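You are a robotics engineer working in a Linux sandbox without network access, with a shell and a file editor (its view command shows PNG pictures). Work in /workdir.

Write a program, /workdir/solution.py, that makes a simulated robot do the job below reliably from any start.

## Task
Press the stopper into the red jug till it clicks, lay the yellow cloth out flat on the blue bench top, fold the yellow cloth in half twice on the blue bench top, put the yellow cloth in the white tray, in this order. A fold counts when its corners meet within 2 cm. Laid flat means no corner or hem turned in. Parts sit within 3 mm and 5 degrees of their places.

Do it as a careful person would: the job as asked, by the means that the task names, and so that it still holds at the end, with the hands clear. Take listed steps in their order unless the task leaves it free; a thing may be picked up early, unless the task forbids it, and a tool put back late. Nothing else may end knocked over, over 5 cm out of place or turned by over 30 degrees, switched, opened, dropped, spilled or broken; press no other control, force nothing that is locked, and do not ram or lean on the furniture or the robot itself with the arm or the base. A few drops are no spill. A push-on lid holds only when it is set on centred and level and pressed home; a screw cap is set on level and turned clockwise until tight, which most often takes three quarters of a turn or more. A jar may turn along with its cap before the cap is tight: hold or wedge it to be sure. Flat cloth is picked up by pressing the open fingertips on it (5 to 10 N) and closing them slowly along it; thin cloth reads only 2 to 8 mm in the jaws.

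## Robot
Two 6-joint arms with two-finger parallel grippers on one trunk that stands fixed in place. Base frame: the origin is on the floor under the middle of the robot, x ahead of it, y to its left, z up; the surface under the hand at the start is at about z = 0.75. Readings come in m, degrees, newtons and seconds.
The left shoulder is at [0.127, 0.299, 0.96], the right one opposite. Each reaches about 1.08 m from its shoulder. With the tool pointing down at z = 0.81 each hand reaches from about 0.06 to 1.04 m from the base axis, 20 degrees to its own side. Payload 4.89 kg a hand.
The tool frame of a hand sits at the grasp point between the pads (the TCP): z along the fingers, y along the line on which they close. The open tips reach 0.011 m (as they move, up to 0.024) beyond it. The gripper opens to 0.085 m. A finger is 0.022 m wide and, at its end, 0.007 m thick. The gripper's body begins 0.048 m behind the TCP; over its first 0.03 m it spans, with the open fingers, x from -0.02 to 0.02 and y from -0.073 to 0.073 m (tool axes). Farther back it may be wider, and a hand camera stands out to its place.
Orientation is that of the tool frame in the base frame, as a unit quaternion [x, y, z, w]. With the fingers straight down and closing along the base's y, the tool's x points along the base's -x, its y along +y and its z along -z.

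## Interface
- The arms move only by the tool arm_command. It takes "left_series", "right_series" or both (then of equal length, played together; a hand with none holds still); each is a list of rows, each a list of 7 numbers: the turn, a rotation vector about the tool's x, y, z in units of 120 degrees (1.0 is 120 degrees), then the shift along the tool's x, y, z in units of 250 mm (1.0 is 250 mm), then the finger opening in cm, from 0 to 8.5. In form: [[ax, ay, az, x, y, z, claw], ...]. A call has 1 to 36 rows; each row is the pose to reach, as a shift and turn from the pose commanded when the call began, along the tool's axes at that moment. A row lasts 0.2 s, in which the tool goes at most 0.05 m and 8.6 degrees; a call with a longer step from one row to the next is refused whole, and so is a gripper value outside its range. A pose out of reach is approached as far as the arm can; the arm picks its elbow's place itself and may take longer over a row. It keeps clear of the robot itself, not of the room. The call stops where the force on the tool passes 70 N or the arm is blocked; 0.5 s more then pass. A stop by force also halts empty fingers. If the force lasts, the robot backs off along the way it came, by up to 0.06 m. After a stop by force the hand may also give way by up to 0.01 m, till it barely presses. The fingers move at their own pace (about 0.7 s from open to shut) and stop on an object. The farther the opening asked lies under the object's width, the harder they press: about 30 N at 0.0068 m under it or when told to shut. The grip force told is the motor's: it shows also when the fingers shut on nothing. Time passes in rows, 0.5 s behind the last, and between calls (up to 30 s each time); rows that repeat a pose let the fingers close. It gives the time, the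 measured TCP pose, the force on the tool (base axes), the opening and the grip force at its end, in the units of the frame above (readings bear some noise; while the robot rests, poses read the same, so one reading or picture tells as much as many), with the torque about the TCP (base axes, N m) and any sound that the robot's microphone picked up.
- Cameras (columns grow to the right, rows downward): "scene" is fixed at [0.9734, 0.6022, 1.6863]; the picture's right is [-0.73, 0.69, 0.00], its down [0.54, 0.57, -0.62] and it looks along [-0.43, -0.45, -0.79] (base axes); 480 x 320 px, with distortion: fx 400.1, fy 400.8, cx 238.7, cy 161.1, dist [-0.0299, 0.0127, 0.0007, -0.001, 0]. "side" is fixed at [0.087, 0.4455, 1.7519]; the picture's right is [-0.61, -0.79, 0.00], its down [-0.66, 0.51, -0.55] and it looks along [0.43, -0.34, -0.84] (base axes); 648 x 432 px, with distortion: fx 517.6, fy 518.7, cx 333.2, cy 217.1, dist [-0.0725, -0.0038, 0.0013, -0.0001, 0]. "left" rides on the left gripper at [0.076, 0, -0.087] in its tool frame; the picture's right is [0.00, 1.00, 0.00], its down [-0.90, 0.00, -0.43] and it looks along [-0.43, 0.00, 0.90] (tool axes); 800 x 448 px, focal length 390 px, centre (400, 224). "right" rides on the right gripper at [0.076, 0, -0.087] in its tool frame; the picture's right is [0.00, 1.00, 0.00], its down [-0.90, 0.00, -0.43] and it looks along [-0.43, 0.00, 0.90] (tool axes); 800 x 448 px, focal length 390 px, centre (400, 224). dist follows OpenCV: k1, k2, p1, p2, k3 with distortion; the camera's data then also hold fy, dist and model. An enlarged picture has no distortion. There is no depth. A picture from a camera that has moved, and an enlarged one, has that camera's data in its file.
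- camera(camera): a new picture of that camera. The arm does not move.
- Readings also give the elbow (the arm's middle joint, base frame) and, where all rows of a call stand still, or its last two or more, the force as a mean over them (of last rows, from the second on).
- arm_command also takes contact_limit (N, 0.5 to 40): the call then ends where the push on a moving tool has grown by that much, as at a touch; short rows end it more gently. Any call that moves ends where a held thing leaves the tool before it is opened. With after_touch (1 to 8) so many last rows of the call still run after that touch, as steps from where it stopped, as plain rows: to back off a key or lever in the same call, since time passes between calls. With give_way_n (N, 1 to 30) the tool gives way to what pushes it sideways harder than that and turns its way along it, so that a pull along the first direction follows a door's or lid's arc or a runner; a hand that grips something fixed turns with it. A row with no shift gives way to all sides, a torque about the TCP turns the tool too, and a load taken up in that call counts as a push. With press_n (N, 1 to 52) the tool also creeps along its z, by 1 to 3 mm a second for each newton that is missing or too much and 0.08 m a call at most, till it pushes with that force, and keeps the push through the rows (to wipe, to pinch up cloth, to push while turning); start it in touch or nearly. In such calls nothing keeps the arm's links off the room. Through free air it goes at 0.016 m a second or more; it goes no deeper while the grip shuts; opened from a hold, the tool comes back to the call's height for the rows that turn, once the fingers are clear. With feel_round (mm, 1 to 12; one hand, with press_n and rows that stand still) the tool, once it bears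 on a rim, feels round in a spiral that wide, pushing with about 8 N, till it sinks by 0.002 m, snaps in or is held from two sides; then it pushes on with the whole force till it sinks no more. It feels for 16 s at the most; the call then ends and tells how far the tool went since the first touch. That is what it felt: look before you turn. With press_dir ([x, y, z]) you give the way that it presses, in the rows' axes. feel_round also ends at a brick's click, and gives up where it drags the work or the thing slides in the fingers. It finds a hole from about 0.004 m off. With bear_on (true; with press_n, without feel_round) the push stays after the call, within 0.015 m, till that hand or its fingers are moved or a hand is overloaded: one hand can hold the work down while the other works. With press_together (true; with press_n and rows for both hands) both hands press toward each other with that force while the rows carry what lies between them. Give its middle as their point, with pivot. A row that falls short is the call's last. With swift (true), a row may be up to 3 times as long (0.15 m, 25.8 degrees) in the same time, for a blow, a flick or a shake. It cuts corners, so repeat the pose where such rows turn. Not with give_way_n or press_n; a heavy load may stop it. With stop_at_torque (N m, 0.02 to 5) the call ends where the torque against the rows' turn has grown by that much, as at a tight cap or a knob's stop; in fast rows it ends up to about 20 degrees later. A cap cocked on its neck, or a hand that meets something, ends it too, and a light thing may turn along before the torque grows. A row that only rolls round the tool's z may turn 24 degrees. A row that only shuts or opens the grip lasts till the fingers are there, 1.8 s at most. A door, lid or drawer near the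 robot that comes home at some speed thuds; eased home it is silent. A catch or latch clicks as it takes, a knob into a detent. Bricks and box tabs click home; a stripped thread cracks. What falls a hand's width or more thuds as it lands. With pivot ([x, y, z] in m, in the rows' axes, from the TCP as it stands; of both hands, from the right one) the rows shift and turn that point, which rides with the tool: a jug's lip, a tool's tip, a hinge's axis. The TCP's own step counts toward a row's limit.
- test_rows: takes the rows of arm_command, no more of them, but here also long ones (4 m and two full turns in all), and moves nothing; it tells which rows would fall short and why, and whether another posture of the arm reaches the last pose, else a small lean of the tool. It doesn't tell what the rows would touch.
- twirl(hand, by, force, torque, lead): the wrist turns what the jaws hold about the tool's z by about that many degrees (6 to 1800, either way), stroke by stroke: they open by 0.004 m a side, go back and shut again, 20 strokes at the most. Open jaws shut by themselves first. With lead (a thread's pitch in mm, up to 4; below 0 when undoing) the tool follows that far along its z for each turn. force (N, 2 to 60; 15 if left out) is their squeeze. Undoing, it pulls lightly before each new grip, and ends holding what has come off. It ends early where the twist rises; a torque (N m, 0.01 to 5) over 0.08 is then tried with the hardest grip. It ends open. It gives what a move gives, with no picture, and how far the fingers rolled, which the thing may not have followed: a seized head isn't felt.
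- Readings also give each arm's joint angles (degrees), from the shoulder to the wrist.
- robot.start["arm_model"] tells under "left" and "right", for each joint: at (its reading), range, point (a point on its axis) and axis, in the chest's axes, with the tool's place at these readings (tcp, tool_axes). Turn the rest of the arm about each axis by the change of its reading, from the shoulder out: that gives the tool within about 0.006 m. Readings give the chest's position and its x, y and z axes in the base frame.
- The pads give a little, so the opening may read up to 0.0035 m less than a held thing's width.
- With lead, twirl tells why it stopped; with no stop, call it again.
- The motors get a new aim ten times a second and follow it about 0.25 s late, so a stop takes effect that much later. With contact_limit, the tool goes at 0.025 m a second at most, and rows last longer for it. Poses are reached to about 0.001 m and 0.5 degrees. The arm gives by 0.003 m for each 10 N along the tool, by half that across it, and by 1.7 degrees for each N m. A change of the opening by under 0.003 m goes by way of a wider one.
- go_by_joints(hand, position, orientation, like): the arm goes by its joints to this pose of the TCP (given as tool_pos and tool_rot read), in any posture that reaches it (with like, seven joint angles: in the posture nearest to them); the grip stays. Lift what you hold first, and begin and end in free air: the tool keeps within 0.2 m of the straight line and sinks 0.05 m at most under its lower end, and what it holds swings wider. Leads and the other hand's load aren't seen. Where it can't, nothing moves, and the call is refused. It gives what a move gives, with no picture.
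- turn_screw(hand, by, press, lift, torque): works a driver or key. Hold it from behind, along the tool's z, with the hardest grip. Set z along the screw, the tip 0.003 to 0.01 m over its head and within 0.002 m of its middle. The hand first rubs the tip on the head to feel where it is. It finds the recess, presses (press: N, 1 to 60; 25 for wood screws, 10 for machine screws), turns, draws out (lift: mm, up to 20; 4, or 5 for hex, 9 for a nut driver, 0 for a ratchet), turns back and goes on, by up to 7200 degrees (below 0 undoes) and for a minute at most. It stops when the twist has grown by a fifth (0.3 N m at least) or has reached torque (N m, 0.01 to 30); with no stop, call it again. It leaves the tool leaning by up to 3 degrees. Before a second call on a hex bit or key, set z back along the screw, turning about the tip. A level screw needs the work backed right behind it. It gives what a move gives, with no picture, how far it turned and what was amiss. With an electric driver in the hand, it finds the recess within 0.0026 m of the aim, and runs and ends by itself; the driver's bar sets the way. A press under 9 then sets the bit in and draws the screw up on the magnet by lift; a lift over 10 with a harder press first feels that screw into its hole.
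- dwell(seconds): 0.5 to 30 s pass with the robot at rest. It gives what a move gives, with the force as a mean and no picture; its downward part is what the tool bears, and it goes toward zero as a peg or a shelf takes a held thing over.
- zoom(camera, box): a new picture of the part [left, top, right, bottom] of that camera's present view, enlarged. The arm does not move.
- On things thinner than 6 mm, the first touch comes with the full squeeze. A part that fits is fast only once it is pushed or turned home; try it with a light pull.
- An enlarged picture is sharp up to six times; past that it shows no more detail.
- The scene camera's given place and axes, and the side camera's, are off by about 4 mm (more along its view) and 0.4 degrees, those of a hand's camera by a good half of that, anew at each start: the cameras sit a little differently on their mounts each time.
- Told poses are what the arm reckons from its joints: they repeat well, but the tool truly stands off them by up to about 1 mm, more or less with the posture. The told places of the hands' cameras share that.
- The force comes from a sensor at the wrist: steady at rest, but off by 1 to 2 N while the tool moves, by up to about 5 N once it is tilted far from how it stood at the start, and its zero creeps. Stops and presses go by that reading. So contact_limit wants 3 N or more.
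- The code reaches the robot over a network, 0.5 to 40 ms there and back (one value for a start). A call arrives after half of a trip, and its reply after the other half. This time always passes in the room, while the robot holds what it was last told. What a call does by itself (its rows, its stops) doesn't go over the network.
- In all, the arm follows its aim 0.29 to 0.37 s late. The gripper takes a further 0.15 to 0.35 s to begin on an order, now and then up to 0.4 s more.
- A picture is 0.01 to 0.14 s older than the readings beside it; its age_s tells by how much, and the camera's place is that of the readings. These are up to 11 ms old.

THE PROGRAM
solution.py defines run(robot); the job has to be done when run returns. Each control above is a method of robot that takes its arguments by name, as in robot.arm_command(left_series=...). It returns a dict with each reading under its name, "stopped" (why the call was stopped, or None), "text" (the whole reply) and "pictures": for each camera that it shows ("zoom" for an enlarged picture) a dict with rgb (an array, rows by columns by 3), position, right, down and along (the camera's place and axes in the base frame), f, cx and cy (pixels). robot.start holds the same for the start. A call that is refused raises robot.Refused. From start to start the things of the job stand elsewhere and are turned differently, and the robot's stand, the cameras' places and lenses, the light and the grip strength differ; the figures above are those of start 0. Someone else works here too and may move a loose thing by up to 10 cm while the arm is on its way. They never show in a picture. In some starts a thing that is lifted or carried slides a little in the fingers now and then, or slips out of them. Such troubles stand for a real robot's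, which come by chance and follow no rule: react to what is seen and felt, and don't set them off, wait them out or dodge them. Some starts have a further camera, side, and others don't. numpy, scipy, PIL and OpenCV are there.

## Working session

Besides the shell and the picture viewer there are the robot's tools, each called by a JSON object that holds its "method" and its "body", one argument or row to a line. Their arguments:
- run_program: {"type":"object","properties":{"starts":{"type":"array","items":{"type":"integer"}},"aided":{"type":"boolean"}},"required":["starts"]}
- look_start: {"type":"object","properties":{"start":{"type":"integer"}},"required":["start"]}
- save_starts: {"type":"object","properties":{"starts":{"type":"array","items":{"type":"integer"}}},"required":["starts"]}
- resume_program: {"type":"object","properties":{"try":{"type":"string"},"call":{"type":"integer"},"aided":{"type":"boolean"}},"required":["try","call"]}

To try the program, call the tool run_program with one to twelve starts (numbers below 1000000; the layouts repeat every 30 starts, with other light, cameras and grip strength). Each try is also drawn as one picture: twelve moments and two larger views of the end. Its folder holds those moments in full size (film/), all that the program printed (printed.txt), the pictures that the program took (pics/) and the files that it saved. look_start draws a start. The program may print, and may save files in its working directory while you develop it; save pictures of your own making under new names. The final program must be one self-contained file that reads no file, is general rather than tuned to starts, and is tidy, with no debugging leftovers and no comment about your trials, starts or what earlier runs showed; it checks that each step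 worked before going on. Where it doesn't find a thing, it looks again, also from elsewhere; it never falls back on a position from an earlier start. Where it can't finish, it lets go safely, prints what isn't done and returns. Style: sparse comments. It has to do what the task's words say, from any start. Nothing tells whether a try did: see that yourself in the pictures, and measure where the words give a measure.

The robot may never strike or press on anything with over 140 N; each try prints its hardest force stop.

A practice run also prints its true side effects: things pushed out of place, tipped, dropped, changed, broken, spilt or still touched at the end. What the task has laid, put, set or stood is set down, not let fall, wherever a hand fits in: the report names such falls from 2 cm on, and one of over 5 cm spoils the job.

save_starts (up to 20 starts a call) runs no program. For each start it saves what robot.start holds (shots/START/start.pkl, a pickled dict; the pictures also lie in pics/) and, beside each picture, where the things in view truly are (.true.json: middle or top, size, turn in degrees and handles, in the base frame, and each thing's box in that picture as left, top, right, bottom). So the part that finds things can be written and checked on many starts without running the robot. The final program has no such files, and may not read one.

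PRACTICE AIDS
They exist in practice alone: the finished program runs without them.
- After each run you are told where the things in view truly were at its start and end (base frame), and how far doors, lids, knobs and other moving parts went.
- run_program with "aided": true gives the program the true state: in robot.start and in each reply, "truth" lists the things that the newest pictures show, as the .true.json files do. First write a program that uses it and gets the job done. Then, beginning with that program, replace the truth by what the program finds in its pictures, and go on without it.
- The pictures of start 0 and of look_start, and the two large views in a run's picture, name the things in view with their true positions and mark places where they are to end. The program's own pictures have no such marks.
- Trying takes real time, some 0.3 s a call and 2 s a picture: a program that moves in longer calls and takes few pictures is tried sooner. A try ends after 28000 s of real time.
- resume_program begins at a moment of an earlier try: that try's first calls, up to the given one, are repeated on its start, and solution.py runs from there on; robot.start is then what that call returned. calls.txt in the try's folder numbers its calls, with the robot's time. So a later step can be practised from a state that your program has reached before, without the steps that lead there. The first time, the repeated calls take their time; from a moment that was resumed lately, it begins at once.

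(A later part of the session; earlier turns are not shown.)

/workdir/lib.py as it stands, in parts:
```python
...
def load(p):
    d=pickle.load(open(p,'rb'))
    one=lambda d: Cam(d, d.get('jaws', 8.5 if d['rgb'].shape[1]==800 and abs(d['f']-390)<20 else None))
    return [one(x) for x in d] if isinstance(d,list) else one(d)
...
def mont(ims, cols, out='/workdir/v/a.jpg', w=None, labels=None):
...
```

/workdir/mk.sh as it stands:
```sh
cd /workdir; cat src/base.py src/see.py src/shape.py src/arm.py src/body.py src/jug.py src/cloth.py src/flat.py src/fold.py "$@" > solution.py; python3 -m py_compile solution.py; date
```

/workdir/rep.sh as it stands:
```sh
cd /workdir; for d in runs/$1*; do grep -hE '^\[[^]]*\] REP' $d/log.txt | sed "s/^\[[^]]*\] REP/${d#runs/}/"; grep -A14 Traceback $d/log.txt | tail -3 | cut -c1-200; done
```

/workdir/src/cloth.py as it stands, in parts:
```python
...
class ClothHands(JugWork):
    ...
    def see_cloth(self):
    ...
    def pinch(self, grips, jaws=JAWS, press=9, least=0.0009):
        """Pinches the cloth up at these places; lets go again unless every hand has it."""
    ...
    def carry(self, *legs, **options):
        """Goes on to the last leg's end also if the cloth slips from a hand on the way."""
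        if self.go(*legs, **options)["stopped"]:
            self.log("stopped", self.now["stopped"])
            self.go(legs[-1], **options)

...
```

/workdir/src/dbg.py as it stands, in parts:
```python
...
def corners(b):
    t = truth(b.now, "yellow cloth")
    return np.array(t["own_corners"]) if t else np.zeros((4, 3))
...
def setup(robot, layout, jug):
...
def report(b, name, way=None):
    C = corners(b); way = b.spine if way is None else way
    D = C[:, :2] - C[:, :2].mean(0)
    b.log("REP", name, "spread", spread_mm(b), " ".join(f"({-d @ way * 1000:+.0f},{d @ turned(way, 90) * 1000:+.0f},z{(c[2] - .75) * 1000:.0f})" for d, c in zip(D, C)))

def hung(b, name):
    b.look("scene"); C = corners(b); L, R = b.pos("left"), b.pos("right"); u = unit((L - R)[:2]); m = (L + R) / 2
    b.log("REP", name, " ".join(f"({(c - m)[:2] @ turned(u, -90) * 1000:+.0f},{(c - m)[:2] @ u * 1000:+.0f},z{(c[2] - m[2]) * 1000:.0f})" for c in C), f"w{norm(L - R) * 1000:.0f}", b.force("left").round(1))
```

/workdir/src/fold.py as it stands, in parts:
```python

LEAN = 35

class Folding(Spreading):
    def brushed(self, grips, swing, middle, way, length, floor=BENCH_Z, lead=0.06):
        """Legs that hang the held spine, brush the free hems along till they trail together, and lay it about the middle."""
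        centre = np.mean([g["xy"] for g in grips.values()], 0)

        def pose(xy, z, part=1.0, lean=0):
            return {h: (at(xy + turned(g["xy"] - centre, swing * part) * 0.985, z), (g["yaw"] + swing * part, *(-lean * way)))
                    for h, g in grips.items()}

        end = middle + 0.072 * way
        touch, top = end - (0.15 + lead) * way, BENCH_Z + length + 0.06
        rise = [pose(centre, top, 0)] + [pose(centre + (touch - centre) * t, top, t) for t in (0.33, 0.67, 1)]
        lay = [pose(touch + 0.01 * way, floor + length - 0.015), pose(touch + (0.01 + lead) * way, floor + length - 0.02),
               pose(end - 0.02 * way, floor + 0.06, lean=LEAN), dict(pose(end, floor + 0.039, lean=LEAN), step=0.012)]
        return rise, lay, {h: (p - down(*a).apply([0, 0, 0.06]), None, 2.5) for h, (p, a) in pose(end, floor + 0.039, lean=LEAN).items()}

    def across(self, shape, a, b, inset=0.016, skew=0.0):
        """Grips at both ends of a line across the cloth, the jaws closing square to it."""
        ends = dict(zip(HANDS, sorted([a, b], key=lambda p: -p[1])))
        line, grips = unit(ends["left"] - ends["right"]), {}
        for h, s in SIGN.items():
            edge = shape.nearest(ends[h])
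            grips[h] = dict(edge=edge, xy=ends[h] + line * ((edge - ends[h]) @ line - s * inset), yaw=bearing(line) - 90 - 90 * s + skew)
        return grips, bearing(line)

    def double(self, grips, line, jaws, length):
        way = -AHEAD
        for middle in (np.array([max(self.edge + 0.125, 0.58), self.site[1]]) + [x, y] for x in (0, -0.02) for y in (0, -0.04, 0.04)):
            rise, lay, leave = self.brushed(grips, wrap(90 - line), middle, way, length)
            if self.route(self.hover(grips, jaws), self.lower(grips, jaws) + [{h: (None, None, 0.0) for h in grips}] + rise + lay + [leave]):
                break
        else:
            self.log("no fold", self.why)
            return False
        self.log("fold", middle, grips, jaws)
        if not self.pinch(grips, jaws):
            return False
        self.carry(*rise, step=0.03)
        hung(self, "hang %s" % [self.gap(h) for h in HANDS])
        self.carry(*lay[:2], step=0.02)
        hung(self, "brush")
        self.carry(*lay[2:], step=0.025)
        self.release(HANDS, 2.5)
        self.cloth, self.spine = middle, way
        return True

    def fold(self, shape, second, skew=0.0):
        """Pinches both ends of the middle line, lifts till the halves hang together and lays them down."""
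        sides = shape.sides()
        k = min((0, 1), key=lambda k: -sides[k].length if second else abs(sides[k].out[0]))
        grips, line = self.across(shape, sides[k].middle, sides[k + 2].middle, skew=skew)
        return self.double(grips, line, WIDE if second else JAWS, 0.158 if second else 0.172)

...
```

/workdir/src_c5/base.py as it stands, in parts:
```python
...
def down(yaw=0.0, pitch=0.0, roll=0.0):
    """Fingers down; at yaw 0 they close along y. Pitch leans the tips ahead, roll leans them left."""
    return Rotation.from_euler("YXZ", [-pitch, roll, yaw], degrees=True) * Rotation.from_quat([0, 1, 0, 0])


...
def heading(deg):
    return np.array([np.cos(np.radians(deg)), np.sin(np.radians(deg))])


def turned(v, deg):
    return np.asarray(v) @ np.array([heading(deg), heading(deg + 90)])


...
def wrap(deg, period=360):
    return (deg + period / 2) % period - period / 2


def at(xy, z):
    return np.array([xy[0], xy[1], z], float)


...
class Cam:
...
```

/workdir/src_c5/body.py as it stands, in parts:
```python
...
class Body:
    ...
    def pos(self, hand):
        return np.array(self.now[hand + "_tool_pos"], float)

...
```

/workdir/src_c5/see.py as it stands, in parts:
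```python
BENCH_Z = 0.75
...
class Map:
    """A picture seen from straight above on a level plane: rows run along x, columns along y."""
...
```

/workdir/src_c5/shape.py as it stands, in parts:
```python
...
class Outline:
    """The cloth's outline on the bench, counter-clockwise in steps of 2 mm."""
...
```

{"method": "resume_program", "body": {
  "try": "036_start9",
  "call": 173,
  "aided": true
}}

```text
start 9: the program ran to its end; ended at 506 s after 49 calls; force stops 0; side effects: none; picture: runs/040_start9/film.png
truly, at the start (base frame, m): small red jug middle [0.456, 0.155, 0.842], turned -58.0 degrees; small black stopper middle [0.515, 0.283, 0.77], turned 6.0 degrees; yellow cloth middle [0.713, 0.253, 0.769], its own corners [[0.621, 0.269, 0.775], [0.671, 0.15, 0.77], [0.719, 0.153, 0.751], [0.721, 0.376, 0.751]], 27% lying open; blue bench top top [0.675, -0.02, 0.75], turned -90.0 degrees; tray top [0.545, -0.34, 0.754], turned -90.0 degrees; white tray middle [0.545, -0.34, 0.766], turned -90.0 degrees
truly, at the end (base frame, m): small red jug middle [0.39, 0.528, 0.842], turned -58.0 degrees; small black stopper middle [0.396, 0.518, 0.931], turned 4.0 degrees; yellow cloth middle [0.597, 0.034, 0.754], its own corners [[0.753, 0.048, 0.751], [0.749, 0.047, 0.751], [0.479, 0.149, 0.751], [0.497, 0.149, 0.754]], 42% lying open; blue bench top top [0.675, -0.02, 0.75], turned -90.0 degrees; tray top [0.545, -0.34, 0.754], turned -90.0 degrees; white tray middle [0.545, -0.34, 0.766], turned -90.0 degrees
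```

```bash
cd /workdir; sh rep.sh 040; python3 - <<'P'
from lib import *
d='runs/040_start9/'
c=load(sorted(glob.glob(d+'view*.pkl'))[-1])
mont([load(d+'hoverL.pkl').rgb,load(d+'hoverR.pkl').rgb,Map(c,(.6,.035),(0.18,0.32),0.0008,0.755).rgb.clip(0,255).astype(np.uint8)],3,w=560)
P
```

```text
040_start9 base 0:166,162,170,164/86 6.4:157,153,157,152/64 4.2:145,141,147,143/42 2.1:136,132,138,133/21 1.0:134,131,136,126/9 0.0:133,130,139,129/4 open:159,157,174,162/86 up:159,157,174,162/85
040_start9 s4 0:159,157,173,161/86 6.4:149,146,161,150/65 4.2:141,137,152,140/43 2.1:132,127,140,127/20 1.0:131,128,138,126/11 0.0:130,126,137,124/8 open:159,156,171,156/85 up:159,156,171,156/85
040_start9 p18 0:159,156,166,150/88 6.4:122,118,132,114/84 4.2:122,118,132,114/84 2.1:122,118,132,114/84 1.0:122,118,132,114/84 0.0:122,118,132,114/84 open:125,121,133,116/88 up:147,144,159,143/87
040_start9 p4 0:151,146,164,147/85 6.4:141,138,153,135/63 4.2:131,127,142,125/41 2.1:121,117,133,115/21 1.0:117,113,130,112/13 0.0:116,113,129,112/11 open:141,137,151,134/86 up:141,137,151,134/85
```

View /workdir/v/a.jpg

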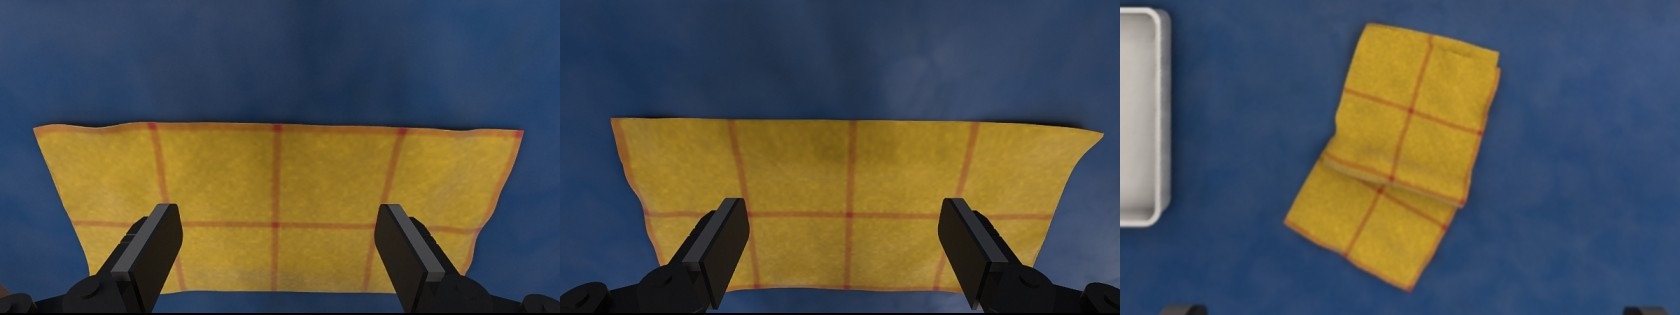

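```bash
cd /workdir; python3 - <<'P'
s=open('src/fold.py').read()
a=s.index("    def brushed("); b=s.index("    def across(")
s=s[:a]+'''    def brushed(self, grips, swing, middle, way, length, floor=BENCH_Z):
        """Legs that hang the held spine, brush the free hems along till they trail together, and lay it about the middle."""
        centre = np.mean([g["xy"] for g in grips.values()], 0)
        lead, finish, lean, dip = V["lead"], V["finish"], V["lean"], V["dip"]

        def pose(xy, z, part=1.0, lean=0):
            return {h: (at(xy + turned(g["xy"] - centre, swing * part) * 0.985, z), (g["yaw"] + swing * part, *(-lean * way)))
                    for h, g in grips.items()}

        end = middle + (finish - 0.03) * way
        touch, top = end - (0.01 + finish + lead) * way, BENCH_Z + length + 0.06
        rise = [pose(centre, top, 0)] + [pose(centre + (touch - centre) * t, top, t) for t in (0.33, 0.67, 1)]
        lay = [pose(touch + 0.01 * way, floor + length - dip + 0.005), pose(touch + (0.01 + lead) * way, floor + length - dip),
               pose(end - 0.4 * finish * way, floor + 0.095, lean=lean / 2),
               pose(end - 0.012 * way, floor + 0.06, lean=lean), dict(pose(end, floor + 0.039, lean=lean), step=0.012)]
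        return rise, lay, {h: (p - down(*a).apply([0, 0, 0.06]), None, 2.5) for h, (p, a) in pose(end, floor + 0.039, lean=lean).items()}

'''+s[b:]
s=s.replace("LEAN = 35","V = dict(lead=0.12, finish=0.09, lean=35, dip=0.02)")
s=s.replace('''        self.carry(*lay[2:], step=0.025)
''','''        self.carry(*lay[2:], step=0.025)
        hung(self, "down")
''')
open('src/fold.py','w').write(s)
P
cat > src/e4.py <<'E'

V.update()
@guarded
def run(robot):
    b = setup(robot, 9, (0.396, 0.518))
    b.cloth = np.array([0.6, 0.035])
    shape = Outline([Cam(p, 8.5) for p in _pickle.load(open("/workdir/runs/036_start9/view028.pkl", "rb"))], b.cloth, 0.3, b.bench)
    sides = shape.sides(); k = min((0, 1), key=lambda k: -sides[k].length)
    grips, line = b.across(shape, sides[k].middle, sides[k + 2].middle)
    grips["left"]["xy"] += heading(line + 90) * V.get("shift", 0)
    b.double(grips, line, 8.5, 0.158)
    shape = b.see_cloth(); report(b, f"fold2 {V}")
E
sh mk.sh src/dbg.py src/e4.py
```

```text
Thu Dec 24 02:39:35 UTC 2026
```

{"method": "resume_program", "body": {
  "try": "036_start9",
  "call": 173,
  "aided": true
}}

```text
start 9: the program ran to its end; ended at 377 s after 19 calls; force stops 0; side effects: none; picture: runs/041_start9/film.png
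truly, at the start (base frame, m): small red jug middle [0.456, 0.155, 0.842], turned -58.0 degrees; small black stopper middle [0.515, 0.283, 0.77], turned 6.0 degrees; yellow cloth middle [0.713, 0.253, 0.769], its own corners [[0.621, 0.269, 0.775], [0.671, 0.15, 0.77], [0.719, 0.153, 0.751], [0.721, 0.376, 0.751]], 27% lying open; blue bench top top [0.675, -0.02, 0.75], turned -90.0 degrees; tray top [0.545, -0.34, 0.754], turned -90.0 degrees; white tray middle [0.545, -0.34, 0.766], turned -90.0 degrees
truly, at the end (base frame, m): small red jug middle [0.39, 0.528, 0.842], turned -58.0 degrees; small black stopper middle [0.396, 0.518, 0.931], turned 4.0 degrees; yellow cloth middle [0.581, 0.037, 0.753], its own corners [[0.661, 0.12, 0.753], [0.66, 0.115, 0.752], [0.662, 0.108, 0.751], [0.641, 0.12, 0.751]], 25% lying open; blue bench top top [0.675, -0.02, 0.75], turned -90.0 degrees; tray top [0.545, -0.34, 0.754], turned -90.0 degrees; white tray middle [0.545, -0.34, 0.766], turned -90.0 degrees
```

```bash
cd /workdir; sh rep.sh 041
```

```text
041_start9 hang [0.0032, 0.0032] (+15,+81,z-156) (+14,+69,z-156) (-7,+61,z-175) (-21,+72,z-156) w135 [-0.2  0.1 -0.6]
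041_start9 brush (+49,+86,z-135) (+47,+79,z-135) (+49,+72,z-136) (+26,+83,z-136) w136 [ 0.3  0.3 -1.4]
041_start9 down (+142,+84,z-38) (+140,+79,z-38) (+142,+72,z-39) (+121,+84,z-39) w135 [-0.3 -0.8 -1.4]
041_start9 fold2 {'lead': 0.12, 'finish': 0.09, 'lean': 35, 'dip': 0.02} spread 24 (+5,-4,z3) (+4,+1,z2) (+6,+8,z1) (-15,-4,z1)
```

```bash
cd /workdir; cat > src/e4.py <<'E'

@guarded
def run(robot):
    b = setup(robot, 9, (0.396, 0.518))
    b.cloth = np.array([0.6, 0.035])
    shape = Outline([Cam(p, 8.5) for p in _pickle.load(open("/workdir/runs/036_start9/view028.pkl", "rb"))], b.cloth, 0.3, b.bench)
    sides = shape.sides(); k = min((0, 1), key=lambda k: -sides[k].length)
    grips, line = b.across(shape, sides[k].middle, sides[k + 2].middle)
    b.pinch(grips, 8.5)
    c = np.mean([g["xy"] for g in grips.values()], 0); swing = wrap(90 - line)
    def pose(x, z, lean=0):
        return {h: (at([x, 0.035] + turned(g["xy"] - c, swing) * 0.985, BENCH_Z + z), (g["yaw"] + swing, lean)) for h, g in grips.items()}
    b.carry(pose(0.6, 0.21), step=0.03)
    for way, lean in ((-1, 0), (-1, 15), (-1, 30), (-1, 45), (1, 0), (1, -20)):
        x = 0.62 - way * 0.1
        b.carry(pose(x, 0.21, lean), step=0.04); o = []
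        for k, z in enumerate((0.148, 0.135, 0.12)):
            b.carry(pose(x + way * (0.06 * k + 0.005), z, lean), pose(x + way * (0.06 * k + 0.06), z, lean), step=0.02)
            D = corners(b) - (b.pos("left") + b.pos("right")) / 2
            o.append(f"z{z}:" + " ".join(f"{-way * d[0] * 1000:.0f},{d[1] * 1000:.0f}" + ("^" if c[2] > 0.7535 else "") for d, c in zip(D, corners(b))))
        b.log("REP", way, lean, " | ".join(o))
        b.carry(pose(x + way * 0.18, 0.21, lean), step=0.04)
E
sh mk.sh src/dbg.py src/e4.py
```

```text
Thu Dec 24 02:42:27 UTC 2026
```

{"method": "resume_program", "body": {
  "try": "036_start9",
  "call": 173,
  "aided": true
}}

```text
start 9: the program ran to its end; ended at 411 s after 40 calls; force stops 0; side effects: pc cloth is still touched; picture: runs/042_start9/film.png
truly, at the start (base frame, m): small red jug middle [0.456, 0.155, 0.842], turned -58.0 degrees; small black stopper middle [0.515, 0.283, 0.77], turned 6.0 degrees; yellow cloth middle [0.713, 0.253, 0.769], its own corners [[0.621, 0.269, 0.775], [0.671, 0.15, 0.77], [0.719, 0.153, 0.751], [0.721, 0.376, 0.751]], 27% lying open; blue bench top top [0.675, -0.02, 0.75], turned -90.0 degrees; tray top [0.545, -0.34, 0.754], turned -90.0 degrees; white tray middle [0.545, -0.34, 0.766], turned -90.0 degrees
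truly, at the end (base frame, m): small red jug middle [0.39, 0.528, 0.842], turned -58.0 degrees; small black stopper middle [0.396, 0.518, 0.931], turned 4.0 degrees; yellow cloth middle [0.688, 0.037, 0.878], its own corners [[0.694, 0.12, 0.804], [0.693, 0.11, 0.805], [0.686, 0.102, 0.786], [0.666, 0.11, 0.808]], 6% lying open; blue bench top top [0.675, -0.02, 0.75], turned -90.0 degrees; tray top [0.545, -0.34, 0.754], turned -90.0 degrees; white tray middle [0.545, -0.34, 0.766], turned -90.0 degrees
```

```bash
cd /workdir; sh rep.sh 042
```

```text
042_start9 -1 0 z0.148:38,85 34,80^ 39,71 12,81 | z0.135:54,86 48,81 54,72 28,82 | z0.12:76,86 70,82 76,73 50,83
042_start9 -1 15 z0.148:45,84 43,78 47,70 24,80 | z0.135:63,85 59,79 65,72 42,82 | z0.12:85,85 80,80 86,72 64,83
042_start9 -1 30 z0.148:44,84^ 44,77^ 54,70 32,78 | z0.135:60,86 58,79 75,72 53,79 | z0.12:82,87 79,81 95,74 73,81
042_start9 -1 45 z0.148:42,83^ 43,73^ 55,66 29,74 | z0.135:58,86 57,77^ 78,70 55,77 | z0.12:77,86^ 75,78^ 97,71 74,77
042_start9 1 0 z0.148:16,85 20,78 30,71 54,78^ | z0.135:35,84 43,76 48,72 66,79 | z0.12:49,85 56,76 60,73 77,79
042_start9 1 -20 z0.148:31,85 36,77 37,71 62,77^ | z0.135:47,86 56,78 57,72 73,78 | z0.12:61,86 68,78 70,72 86,79
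```

```bash
cd /workdir; cat > src/e4.py <<'E'

V.update(shift=-0.012, shift_r=-0.012, lead=0.08)
@guarded
def run(robot):
    b = setup(robot, 9, (0.396, 0.518))
    b.cloth = np.array([0.6, 0.035])
    shape = Outline([Cam(p, 8.5) for p in _pickle.load(open("/workdir/runs/036_start9/view028.pkl", "rb"))], b.cloth, 0.3, b.bench)
    sides = shape.sides(); k = min((0, 1), key=lambda k: -sides[k].length)
    grips, line = b.across(shape, sides[k].middle, sides[k + 2].middle)
    grips["left"]["xy"] += heading(line + 90) * V.get("shift", 0) - heading(line) * V.get("more", 0)
    grips["right"]["xy"] += heading(line + 90) * V.get("shift_r", 0)
    b.double(grips, line, V.get("jaws", 8.5), 0.158)
    shape = b.see_cloth(); report(b, f"fold2")
E
sh mk.sh src/dbg.py src/e4.py
```

```text
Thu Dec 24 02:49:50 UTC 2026
```

{"method": "resume_program", "body": {
  "try": "036_start9",
  "call": 173,
  "aided": true
}}

```text
start 9: the program ran to its end; ended at 377 s after 19 calls; force stops 0; side effects: none; picture: runs/043_start9/film.png
truly, at the start (base frame, m): small red jug middle [0.456, 0.155, 0.842], turned -58.0 degrees; small black stopper middle [0.515, 0.283, 0.77], turned 6.0 degrees; yellow cloth middle [0.713, 0.253, 0.769], its own corners [[0.621, 0.269, 0.775], [0.671, 0.15, 0.77], [0.719, 0.153, 0.751], [0.721, 0.376, 0.751]], 27% lying open; blue bench top top [0.675, -0.02, 0.75], turned -90.0 degrees; tray top [0.545, -0.34, 0.754], turned -90.0 degrees; white tray middle [0.545, -0.34, 0.766], turned -90.0 degrees
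truly, at the end (base frame, m): small red jug middle [0.39, 0.528, 0.842], turned -58.0 degrees; small black stopper middle [0.396, 0.518, 0.931], turned 4.0 degrees; yellow cloth middle [0.576, 0.04, 0.757], its own corners [[0.644, 0.12, 0.755], [0.64, 0.114, 0.754], [0.671, 0.111, 0.751], [0.641, 0.125, 0.751]], 25% lying open; blue bench top top [0.675, -0.02, 0.75], turned -90.0 degrees; tray top [0.545, -0.34, 0.754], turned -90.0 degrees; white tray middle [0.545, -0.34, 0.766], turned -90.0 degrees
```

```bash
cd /workdir; sh rep.sh 043; sed -i 's/^V.update.*/V.update(shift=-0.006, shift_r=-0.006, lead=0.08)/' src/e4.py; sh mk.sh src/dbg.py src/e4.py
```

```text
043_start9 hang [0.0043, 0.0028] (+17,+84,z-138) (+16,+73,z-139) (-5,+78,z-176) (-21,+90,z-156) w137 [ 0.3 -0.5 -1.6]
043_start9 brush (+37,+84,z-133) (+34,+77,z-131) (+62,+74,z-137) (+28,+89,z-137) w135 [ 0.3 -0.3 -1.6]
043_start9 down (+124,+85,z-34) (+120,+79,z-35) (+151,+77,z-38) (+121,+90,z-38) w135 [-0.7 -0.4 -1.2]
043_start9 fold2 spread 33 (-5,-3,z5) (-9,+3,z4) (+22,+6,z1) (-8,-8,z1)
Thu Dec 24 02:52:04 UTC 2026
```

{"method": "resume_program", "body": {
  "try": "036_start9",
  "call": 173,
  "aided": true
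}}

```text
start 9: the program ran to its end; ended at 378 s after 19 calls; force stops 0; side effects: none; picture: runs/044_start9/film.png
truly, at the start (base frame, m): small red jug middle [0.456, 0.155, 0.842], turned -58.0 degrees; small black stopper middle [0.515, 0.283, 0.77], turned 6.0 degrees; yellow cloth middle [0.713, 0.253, 0.769], its own corners [[0.621, 0.269, 0.775], [0.671, 0.15, 0.77], [0.719, 0.153, 0.751], [0.721, 0.376, 0.751]], 27% lying open; blue bench top top [0.675, -0.02, 0.75], turned -90.0 degrees; tray top [0.545, -0.34, 0.754], turned -90.0 degrees; white tray middle [0.545, -0.34, 0.766], turned -90.0 degrees
truly, at the end (base frame, m): small red jug middle [0.39, 0.528, 0.842], turned -58.0 degrees; small black stopper middle [0.396, 0.518, 0.931], turned 4.0 degrees; yellow cloth middle [0.545, 0.011, 0.754], its own corners [[0.626, 0.081, 0.756], [0.63, 0.068, 0.756], [0.647, 0.073, 0.753], [0.625, 0.083, 0.751]], 27% lying open; blue bench top top [0.675, -0.02, 0.75], turned -90.0 degrees; tray top [0.545, -0.34, 0.754], turned -90.0 degrees; white tray middle [0.545, -0.34, 0.766], turned -90.0 degrees
```

```bash
cd /workdir; sh rep.sh 044
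```

```text
044_start9 hang [0.0032, 0.0028] (+8,+81,z-140) (+12,+60,z-148) (-5,+61,z-175) (-19,+69,z-156) w136 [ 0.  -1.  -1.8]
044_start9 brush (+28,+82,z-136) (+36,+64,z-136) (+52,+61,z-137) (+28,+71,z-137) w134 [ 0.6  0.  -1.6]
044_start9 down (+126,+82,z-39) (+129,+63,z-36) (+145,+60,z-39) (+122,+70,z-39) w135 [-0.7 -0.6 -1.4]
044_start9 fold2 spread 24 (-6,-5,z6) (-2,+8,z6) (+15,+3,z3) (-7,-7,z1)
```

```bash
cd /workdir; ls; wc -l src/*; cat mk.sh; cat src/base.py src/see.py
```

```text
__pycache__
a.txt
b.txt
ds.py
fake.py
lib.py
mk.sh
pics
rep.sh
runs
rv.py
rv2.py
shots
show.sh
site0.py
solution.py
src
src_c3
src_c4
src_c5
start0
t1.py
t10.py
t11.py
t12.py
t13.py
t14.py
t15.py
t16.py
t17.py
t18.py
t19.py
t2.py
t20.py
t3.py
t4.py
t5.py
t6.py
t7.py
t8.py
t9.py
v
z.py
z2.py
   52 src/arm.py
   98 src/base.py
  184 src/body.py
  194 src/cloth.py
  192 src/cloth_old.py
   80 src/dbg.py
   12 src/e1.py
   23 src/e2.py
   34 src/e3.py
   13 src/e4.py
   57 src/e4h.py
  214 src/flat.py
  105 src/fold.py
  224 src/jug.py
  148 src/see.py
  124 src/shape.py
 1754 total
cd /workdir; cat src/base.py src/see.py src/shape.py src/arm.py src/body.py src/jug.py src/cloth.py src/flat.py src/fold.py "$@" > solution.py; python3 -m py_compile solution.py; date
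from collections import namedtuple

import numpy as np
import cv2
from scipy import ndimage
from scipy.spatial.transform import Rotation

HANDS = ("left", "right")
UP = np.array([0.0, 0.0, 1.0])


def unit(v):
    v = np.asarray(v, float)
    return v / max(np.linalg.norm(v), 1e-12)


def down(yaw=0.0, pitch=0.0, roll=0.0):
    """Fingers down; at yaw 0 they close along y. Pitch leans the tips ahead, roll leans them left."""
    return Rotation.from_euler("YXZ", [-pitch, roll, yaw], degrees=True) * Rotation.from_quat([0, 1, 0, 0])


def angles(rot):
    pitch, roll, yaw = (rot * down().inv()).as_euler("YXZ", degrees=True)
    return np.array([yaw, -pitch, roll])


def heading(deg):
    return np.array([np.cos(np.radians(deg)), np.sin(np.radians(deg))])


def turned(v, deg):
    return np.asarray(v) @ np.array([heading(deg), heading(deg + 90)])


def bearing(v):
    return float(np.degrees(np.arctan2(v[1], v[0])))


def wrap(deg, period=360):
    return (deg + period / 2) % period - period / 2


def at(xy, z):
    return np.array([xy[0], xy[1], z], float)


def norm(v):
    return np.linalg.norm(v, axis=-1)


def blueness(rgb):
    r, g, b = np.moveaxis(rgb, -1, 0)
    return (b - np.maximum(r, 0.75 * g)) / (rgb.max(-1) + 8)


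class Cam:
    def __init__(self, pic, jaws=None):
        self.jaws = jaws
        self.rgb = np.ascontiguousarray(pic["rgb"])
        self.pos = np.array(pic["position"], float)
        self.R = np.array([pic["right"], pic["down"], pic["along"]], float)
        self.K = np.array([[pic["f"], 0, pic["cx"]], [0, pic.get("fy") or pic["f"], pic["cy"]], [0, 0, 1.0]])
        dist = pic.get("dist")
        self.dist = np.zeros(5) if dist is None else np.array(dist, float)
        self.h, self.w = self.rgb.shape[:2]
        blue = blueness(cv2.blur(self.rgb, (5, 5))[::4, ::4].astype(np.float32))
        self.bench_blue = np.percentile(blue[blue > 0.2], 60) if (blue > 0.2).mean() > 0.03 else 0.45

    def project(self, pts):
        q = (np.asarray(pts, float) - self.pos) @ self.R.T
        z = np.maximum(q[..., 2], 1e-6)
        x, y = np.clip(q[..., 0] / z, -2, 2), np.clip(q[..., 1] / z, -2, 2)
        k1, k2, p1, p2, k3 = self.dist
        r2 = x * x + y * y
        s = 1 + r2 * (k1 + r2 * (k2 + r2 * k3))
        xd = x * s + 2 * p1 * x * y + p2 * (r2 + 2 * x * x)
        yd = y * s + p1 * (r2 + 2 * y * y) + 2 * p2 * x * y
        return np.stack([xd * self.K[0, 0] + self.K[0, 2] - 0.5, yd * self.K[1, 1] + self.K[1, 2] - 0.5], -1)

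    def shows(self, u, v):
        """Whether these pixels lie in the picture and clear of the camera's own fingers."""
        seen = (u > 1) & (u < self.w - 2) & (v > 1) & (v < self.h - 2)
        if self.jaws is None:
            return seen
        side, low = np.abs(u - self.K[0, 2]) / self.K[0, 0], (v - self.K[1, 2]) / self.K[1, 1]
        if self.jaws > 8:
            return seen & ((side < 0.31) | (low < np.clip(side - 0.39, 0.11, 0.41)))
        return seen & ((low < 0.12) | ((side < 0.073 * self.jaws - 0.03) & (low < 0.4)))

    def rays(self, px):
        px = np.asarray(px, float)
        n = cv2.undistortPoints(px.reshape(-1, 1, 2) + 0.5, self.K, self.dist).reshape(-1, 2)
        d = np.c_[n, np.ones(len(n))] @ self.R
        return (d / np.linalg.norm(d, axis=1, keepdims=True)).reshape(px.shape[:-1] + (3,))

    def on_plane(self, px, z):
        d = self.rays(px)
        return self.pos + d * ((z - self.pos[2]) / d[..., 2])[..., None]


BENCH_Z = 0.75
BENCH_DEPTH = 0.67
MOUTH_Z = BENCH_Z + 0.167
JUG_TOP = BENCH_Z + 0.2
STOPPER_R = 0.024
STOPPER_H = 0.041
TRAY_RIM = BENCH_Z + 0.032


class Map:
    """A picture seen from straight above on a level plane: rows run along x, columns along y."""

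    def __init__(self, cams, middle, half, res, z=BENCH_Z):
        half = np.broadcast_to(half, 2)
        self.res, self.z = res, z
        self.origin = np.asarray(middle[:2], float) - half
        self.xy = self.place(np.moveaxis(np.indices(np.round(2 * half / res).astype(int) + 1), 0, -1))
        pts = np.dstack([self.xy, np.full(self.xy.shape[:2], z)])
        self.seen = np.zeros(pts.shape[:2], bool)
        self.rgb = np.zeros(pts.shape, np.float32)
        cams = cams if isinstance(cams, list) else [cams]
        for cam in cams:
            u, v = np.moveaxis(cam.project(pts).astype(np.float32), -1, 0)
            smooth = cv2.GaussianBlur(cam.rgb.astype(np.float32), (0, 0), 0.7)
            self.rgb[~self.seen] = cv2.remap(smooth, u, v, cv2.INTER_LINEAR, borderMode=cv2.BORDER_REPLICATE)[~self.seen]
            self.seen |= cam.shows(u, v) & ((pts - cam.pos) @ cam.R[2] > 0.02)
        r, g, b = np.moveaxis(self.rgb, -1, 0)
        self.light = self.rgb.max(-1)
        top = self.light + 8
        self.blue = blueness(self.rgb) / cams[0].bench_blue
        self.red = (r - np.maximum(g, b)) / top
        self.yellow = (np.minimum(r, 1.25 * g) - np.maximum(b, 1.6 * (g - r))) / top * (g < 1.25 * r)

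    def place(self, cell):
        return self.origin + np.asarray(cell) * self.res

    def cell(self, xy):
        return (np.asarray(xy)[..., :2] - self.origin) / self.res

    def ring(self, values, inner, outer):
        n = int(np.ceil(outer / self.res)) + 1
        r = np.hypot(*np.mgrid[-n:n + 1, -n:n + 1])
        kernel = np.clip(outer / self.res - r + 0.5, 0, 1) * np.clip(r - inner / self.res + 0.5, 0, 1)
        kernel = (kernel / kernel.sum()).astype(np.float32)
        weight = cv2.filter2D(self.seen.astype(np.float32), -1, kernel, borderType=cv2.BORDER_CONSTANT)
        total = cv2.filter2D((values * self.seen).astype(np.float32), -1, kernel, borderType=cv2.BORDER_CONSTANT)
        return np.where(weight > 0.8, total / np.maximum(weight, 0.1), np.nan)

    def peak(self, score):
        score = np.nan_to_num(score, nan=-9)
        cell = np.unravel_index(score.argmax(), score.shape)
        return self.place(cell), float(score[cell])


def largest(mask):
    labels, n = ndimage.label(mask)
    return labels == 1 + np.bincount(labels.ravel())[1:].argmax() if n else mask


def opened(mask, cells):
    kernel = cv2.getStructuringElement(cv2.MORPH_ELLIPSE, (cells, cells))
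    return cv2.morphologyEx(mask.astype(np.uint8), cv2.MORPH_OPEN, kernel) > 0


def inside(xy, box, margin=0.0):
    return ((xy >= box[0] + margin) & (xy <= box[1] - margin)).all(-1)


def find_bench(cams):
    """The lower and upper corner of the blue top, as far as it is seen."""
    maps = [Map(c, (0.75, 0), (0.65, 0.95), 0.005) for c in cams]
    seen = np.any([m.seen for m in maps], 0)
    blue = largest(opened(np.any([m.seen & (m.blue > 0.62) & (m.light > 25) for m in maps], 0), 3))
    if blue.sum() < 4000:
        return None
    span = [slice(None), slice(None)]
    for axis in (0, 1, 0, 1):
        cut = tuple(slice(None) if a == axis else span[a] for a in (0, 1))
        count = blue[cut].sum(1 - axis)
        run = np.flatnonzero(largest((count > 0.12 * seen[cut].sum(1 - axis)) & (count > 6)))
        span[axis] = slice(run[0], run[-1] + 1)
    return maps[0].place([[s.start for s in span], [s.stop - 1 for s in span]])


def find_tray(cam, bench):
    """Middle, half size and turn of the tray's rim, and whether all of it is in view."""
    m = Map(cam, bench.mean(0), (bench[1] - bench[0]) / 2 + 0.03, 0.002, TRAY_RIM)
    pale = (m.light - m.rgb.min(-1) < 0.36 * m.light) & (m.blue < 0.55) & m.seen
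    if not pale.any():
        return None
    pale &= m.light > 0.4 * np.percentile(m.light[m.seen], 98)
    pale &= inside(cam.pos[:2] + (m.xy - cam.pos[:2]) * (cam.pos[2] - BENCH_Z) / (cam.pos[2] - TRAY_RIM), bench, 0.012)
    pale = largest(opened(ndimage.binary_fill_holes(pale), 7))
    if pale.sum() * m.res ** 2 < 0.015:
        return None
    middle, size, turn = cv2.minAreaRect(np.argwhere(pale).astype(np.float32))
    if abs(wrap(turn, 180)) > 45:
        size = size[::-1]
    whole = m.seen[ndimage.binary_dilation(pale, iterations=4)].all()
    return m.place(middle), np.array(size) * m.res / 2, wrap(turn, 90), whole


def find_red(cam, bench):
    m = Map(cam, bench.mean(0), (bench[1] - bench[0]) / 2 + 0.08, 0.004, BENCH_Z + 0.13)
    red = largest(opened((m.red > 0.3) & (m.yellow < 0.2) & m.seen, 2))
    return (m.xy[red].mean(0), red.sum() * m.res ** 2) if red.sum() * m.res ** 2 > 0.0007 else None


def find_mouth(cam, near, reach=0.13):
    score = 0
    for half, res in ((reach + 0.03, 0.001), (0.028, 0.00025)):
        m = Map(cam, near, half, res, MOUTH_Z)
        red = np.clip(m.red, 0, 0.5) / 0.5
        if res > 0.0005:
            near, score = m.peak(m.ring(red, 0.016, 0.024) - m.ring(red, 0, 0.014))
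        else:
            near, _ = m.peak(m.ring(red, 0.0152, 0.0172) - m.ring(red, 0.0128, 0.0148))
    return near if score > 0.5 else None


def find_stopper(cam, near, reach, foot=BENCH_Z, bench=None):
    """Where a colourless disc of the stopper's size stands out, and how clearly."""
    score = 0
    for half, res in ((np.asarray(reach) + 0.04, 0.002), (0.04, 0.0005)):
        m = Map(cam, near, half, res, foot + 0.034)
        level = np.median(np.r_[m.blue[m.seen & (m.blue > 0.35)], 0.8])
        colour = np.maximum(m.blue / level, np.maximum(m.red, m.yellow) / 0.3)
        colour = np.clip((colour - 0.4) / 0.4, 0, 1) * np.clip(m.light / 45, 0, 1)
        if res > 0.001:
            contrast = m.ring(colour, STOPPER_R + 0.005, STOPPER_R + 0.013) - m.ring(colour, 0, STOPPER_R - 0.002)
            near, score = m.peak(contrast if bench is None else np.where(inside(m.xy, bench), contrast, -1))
        else:
            near, _ = m.peak(m.ring(colour, STOPPER_R, STOPPER_R + 0.003) - m.ring(colour, STOPPER_R - 0.003, STOPPER_R))
    return near, score


def find_handle(cams, axis):
    """The bearing of the jug's handle, from views on opposite sides."""
    turns = np.arange(0, 360, 2.0)
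    total = np.zeros(len(turns))
    for radius, z, weight in ((0.036, 0.175, 1), (0.042, 0.172, 1), (0.05, 0.168, 2), (0.056, 0.162, 2)):
        maps = [Map(c, axis, 0.07, 0.001, BENCH_Z + z) for c in cams]
        red = np.min([np.clip(m.red / 0.4, 0, 1) for m in maps], 0)
        line = ndimage.map_coordinates(red, maps[0].cell(axis + radius * heading(turns).T).T, order=1)
        total += weight * line + (np.roll(line, len(turns) // 2) * 0.5 if weight == 1 else 0)
    return float(turns[ndimage.gaussian_filter1d(total, 5, mode="wrap").argmax()])
```

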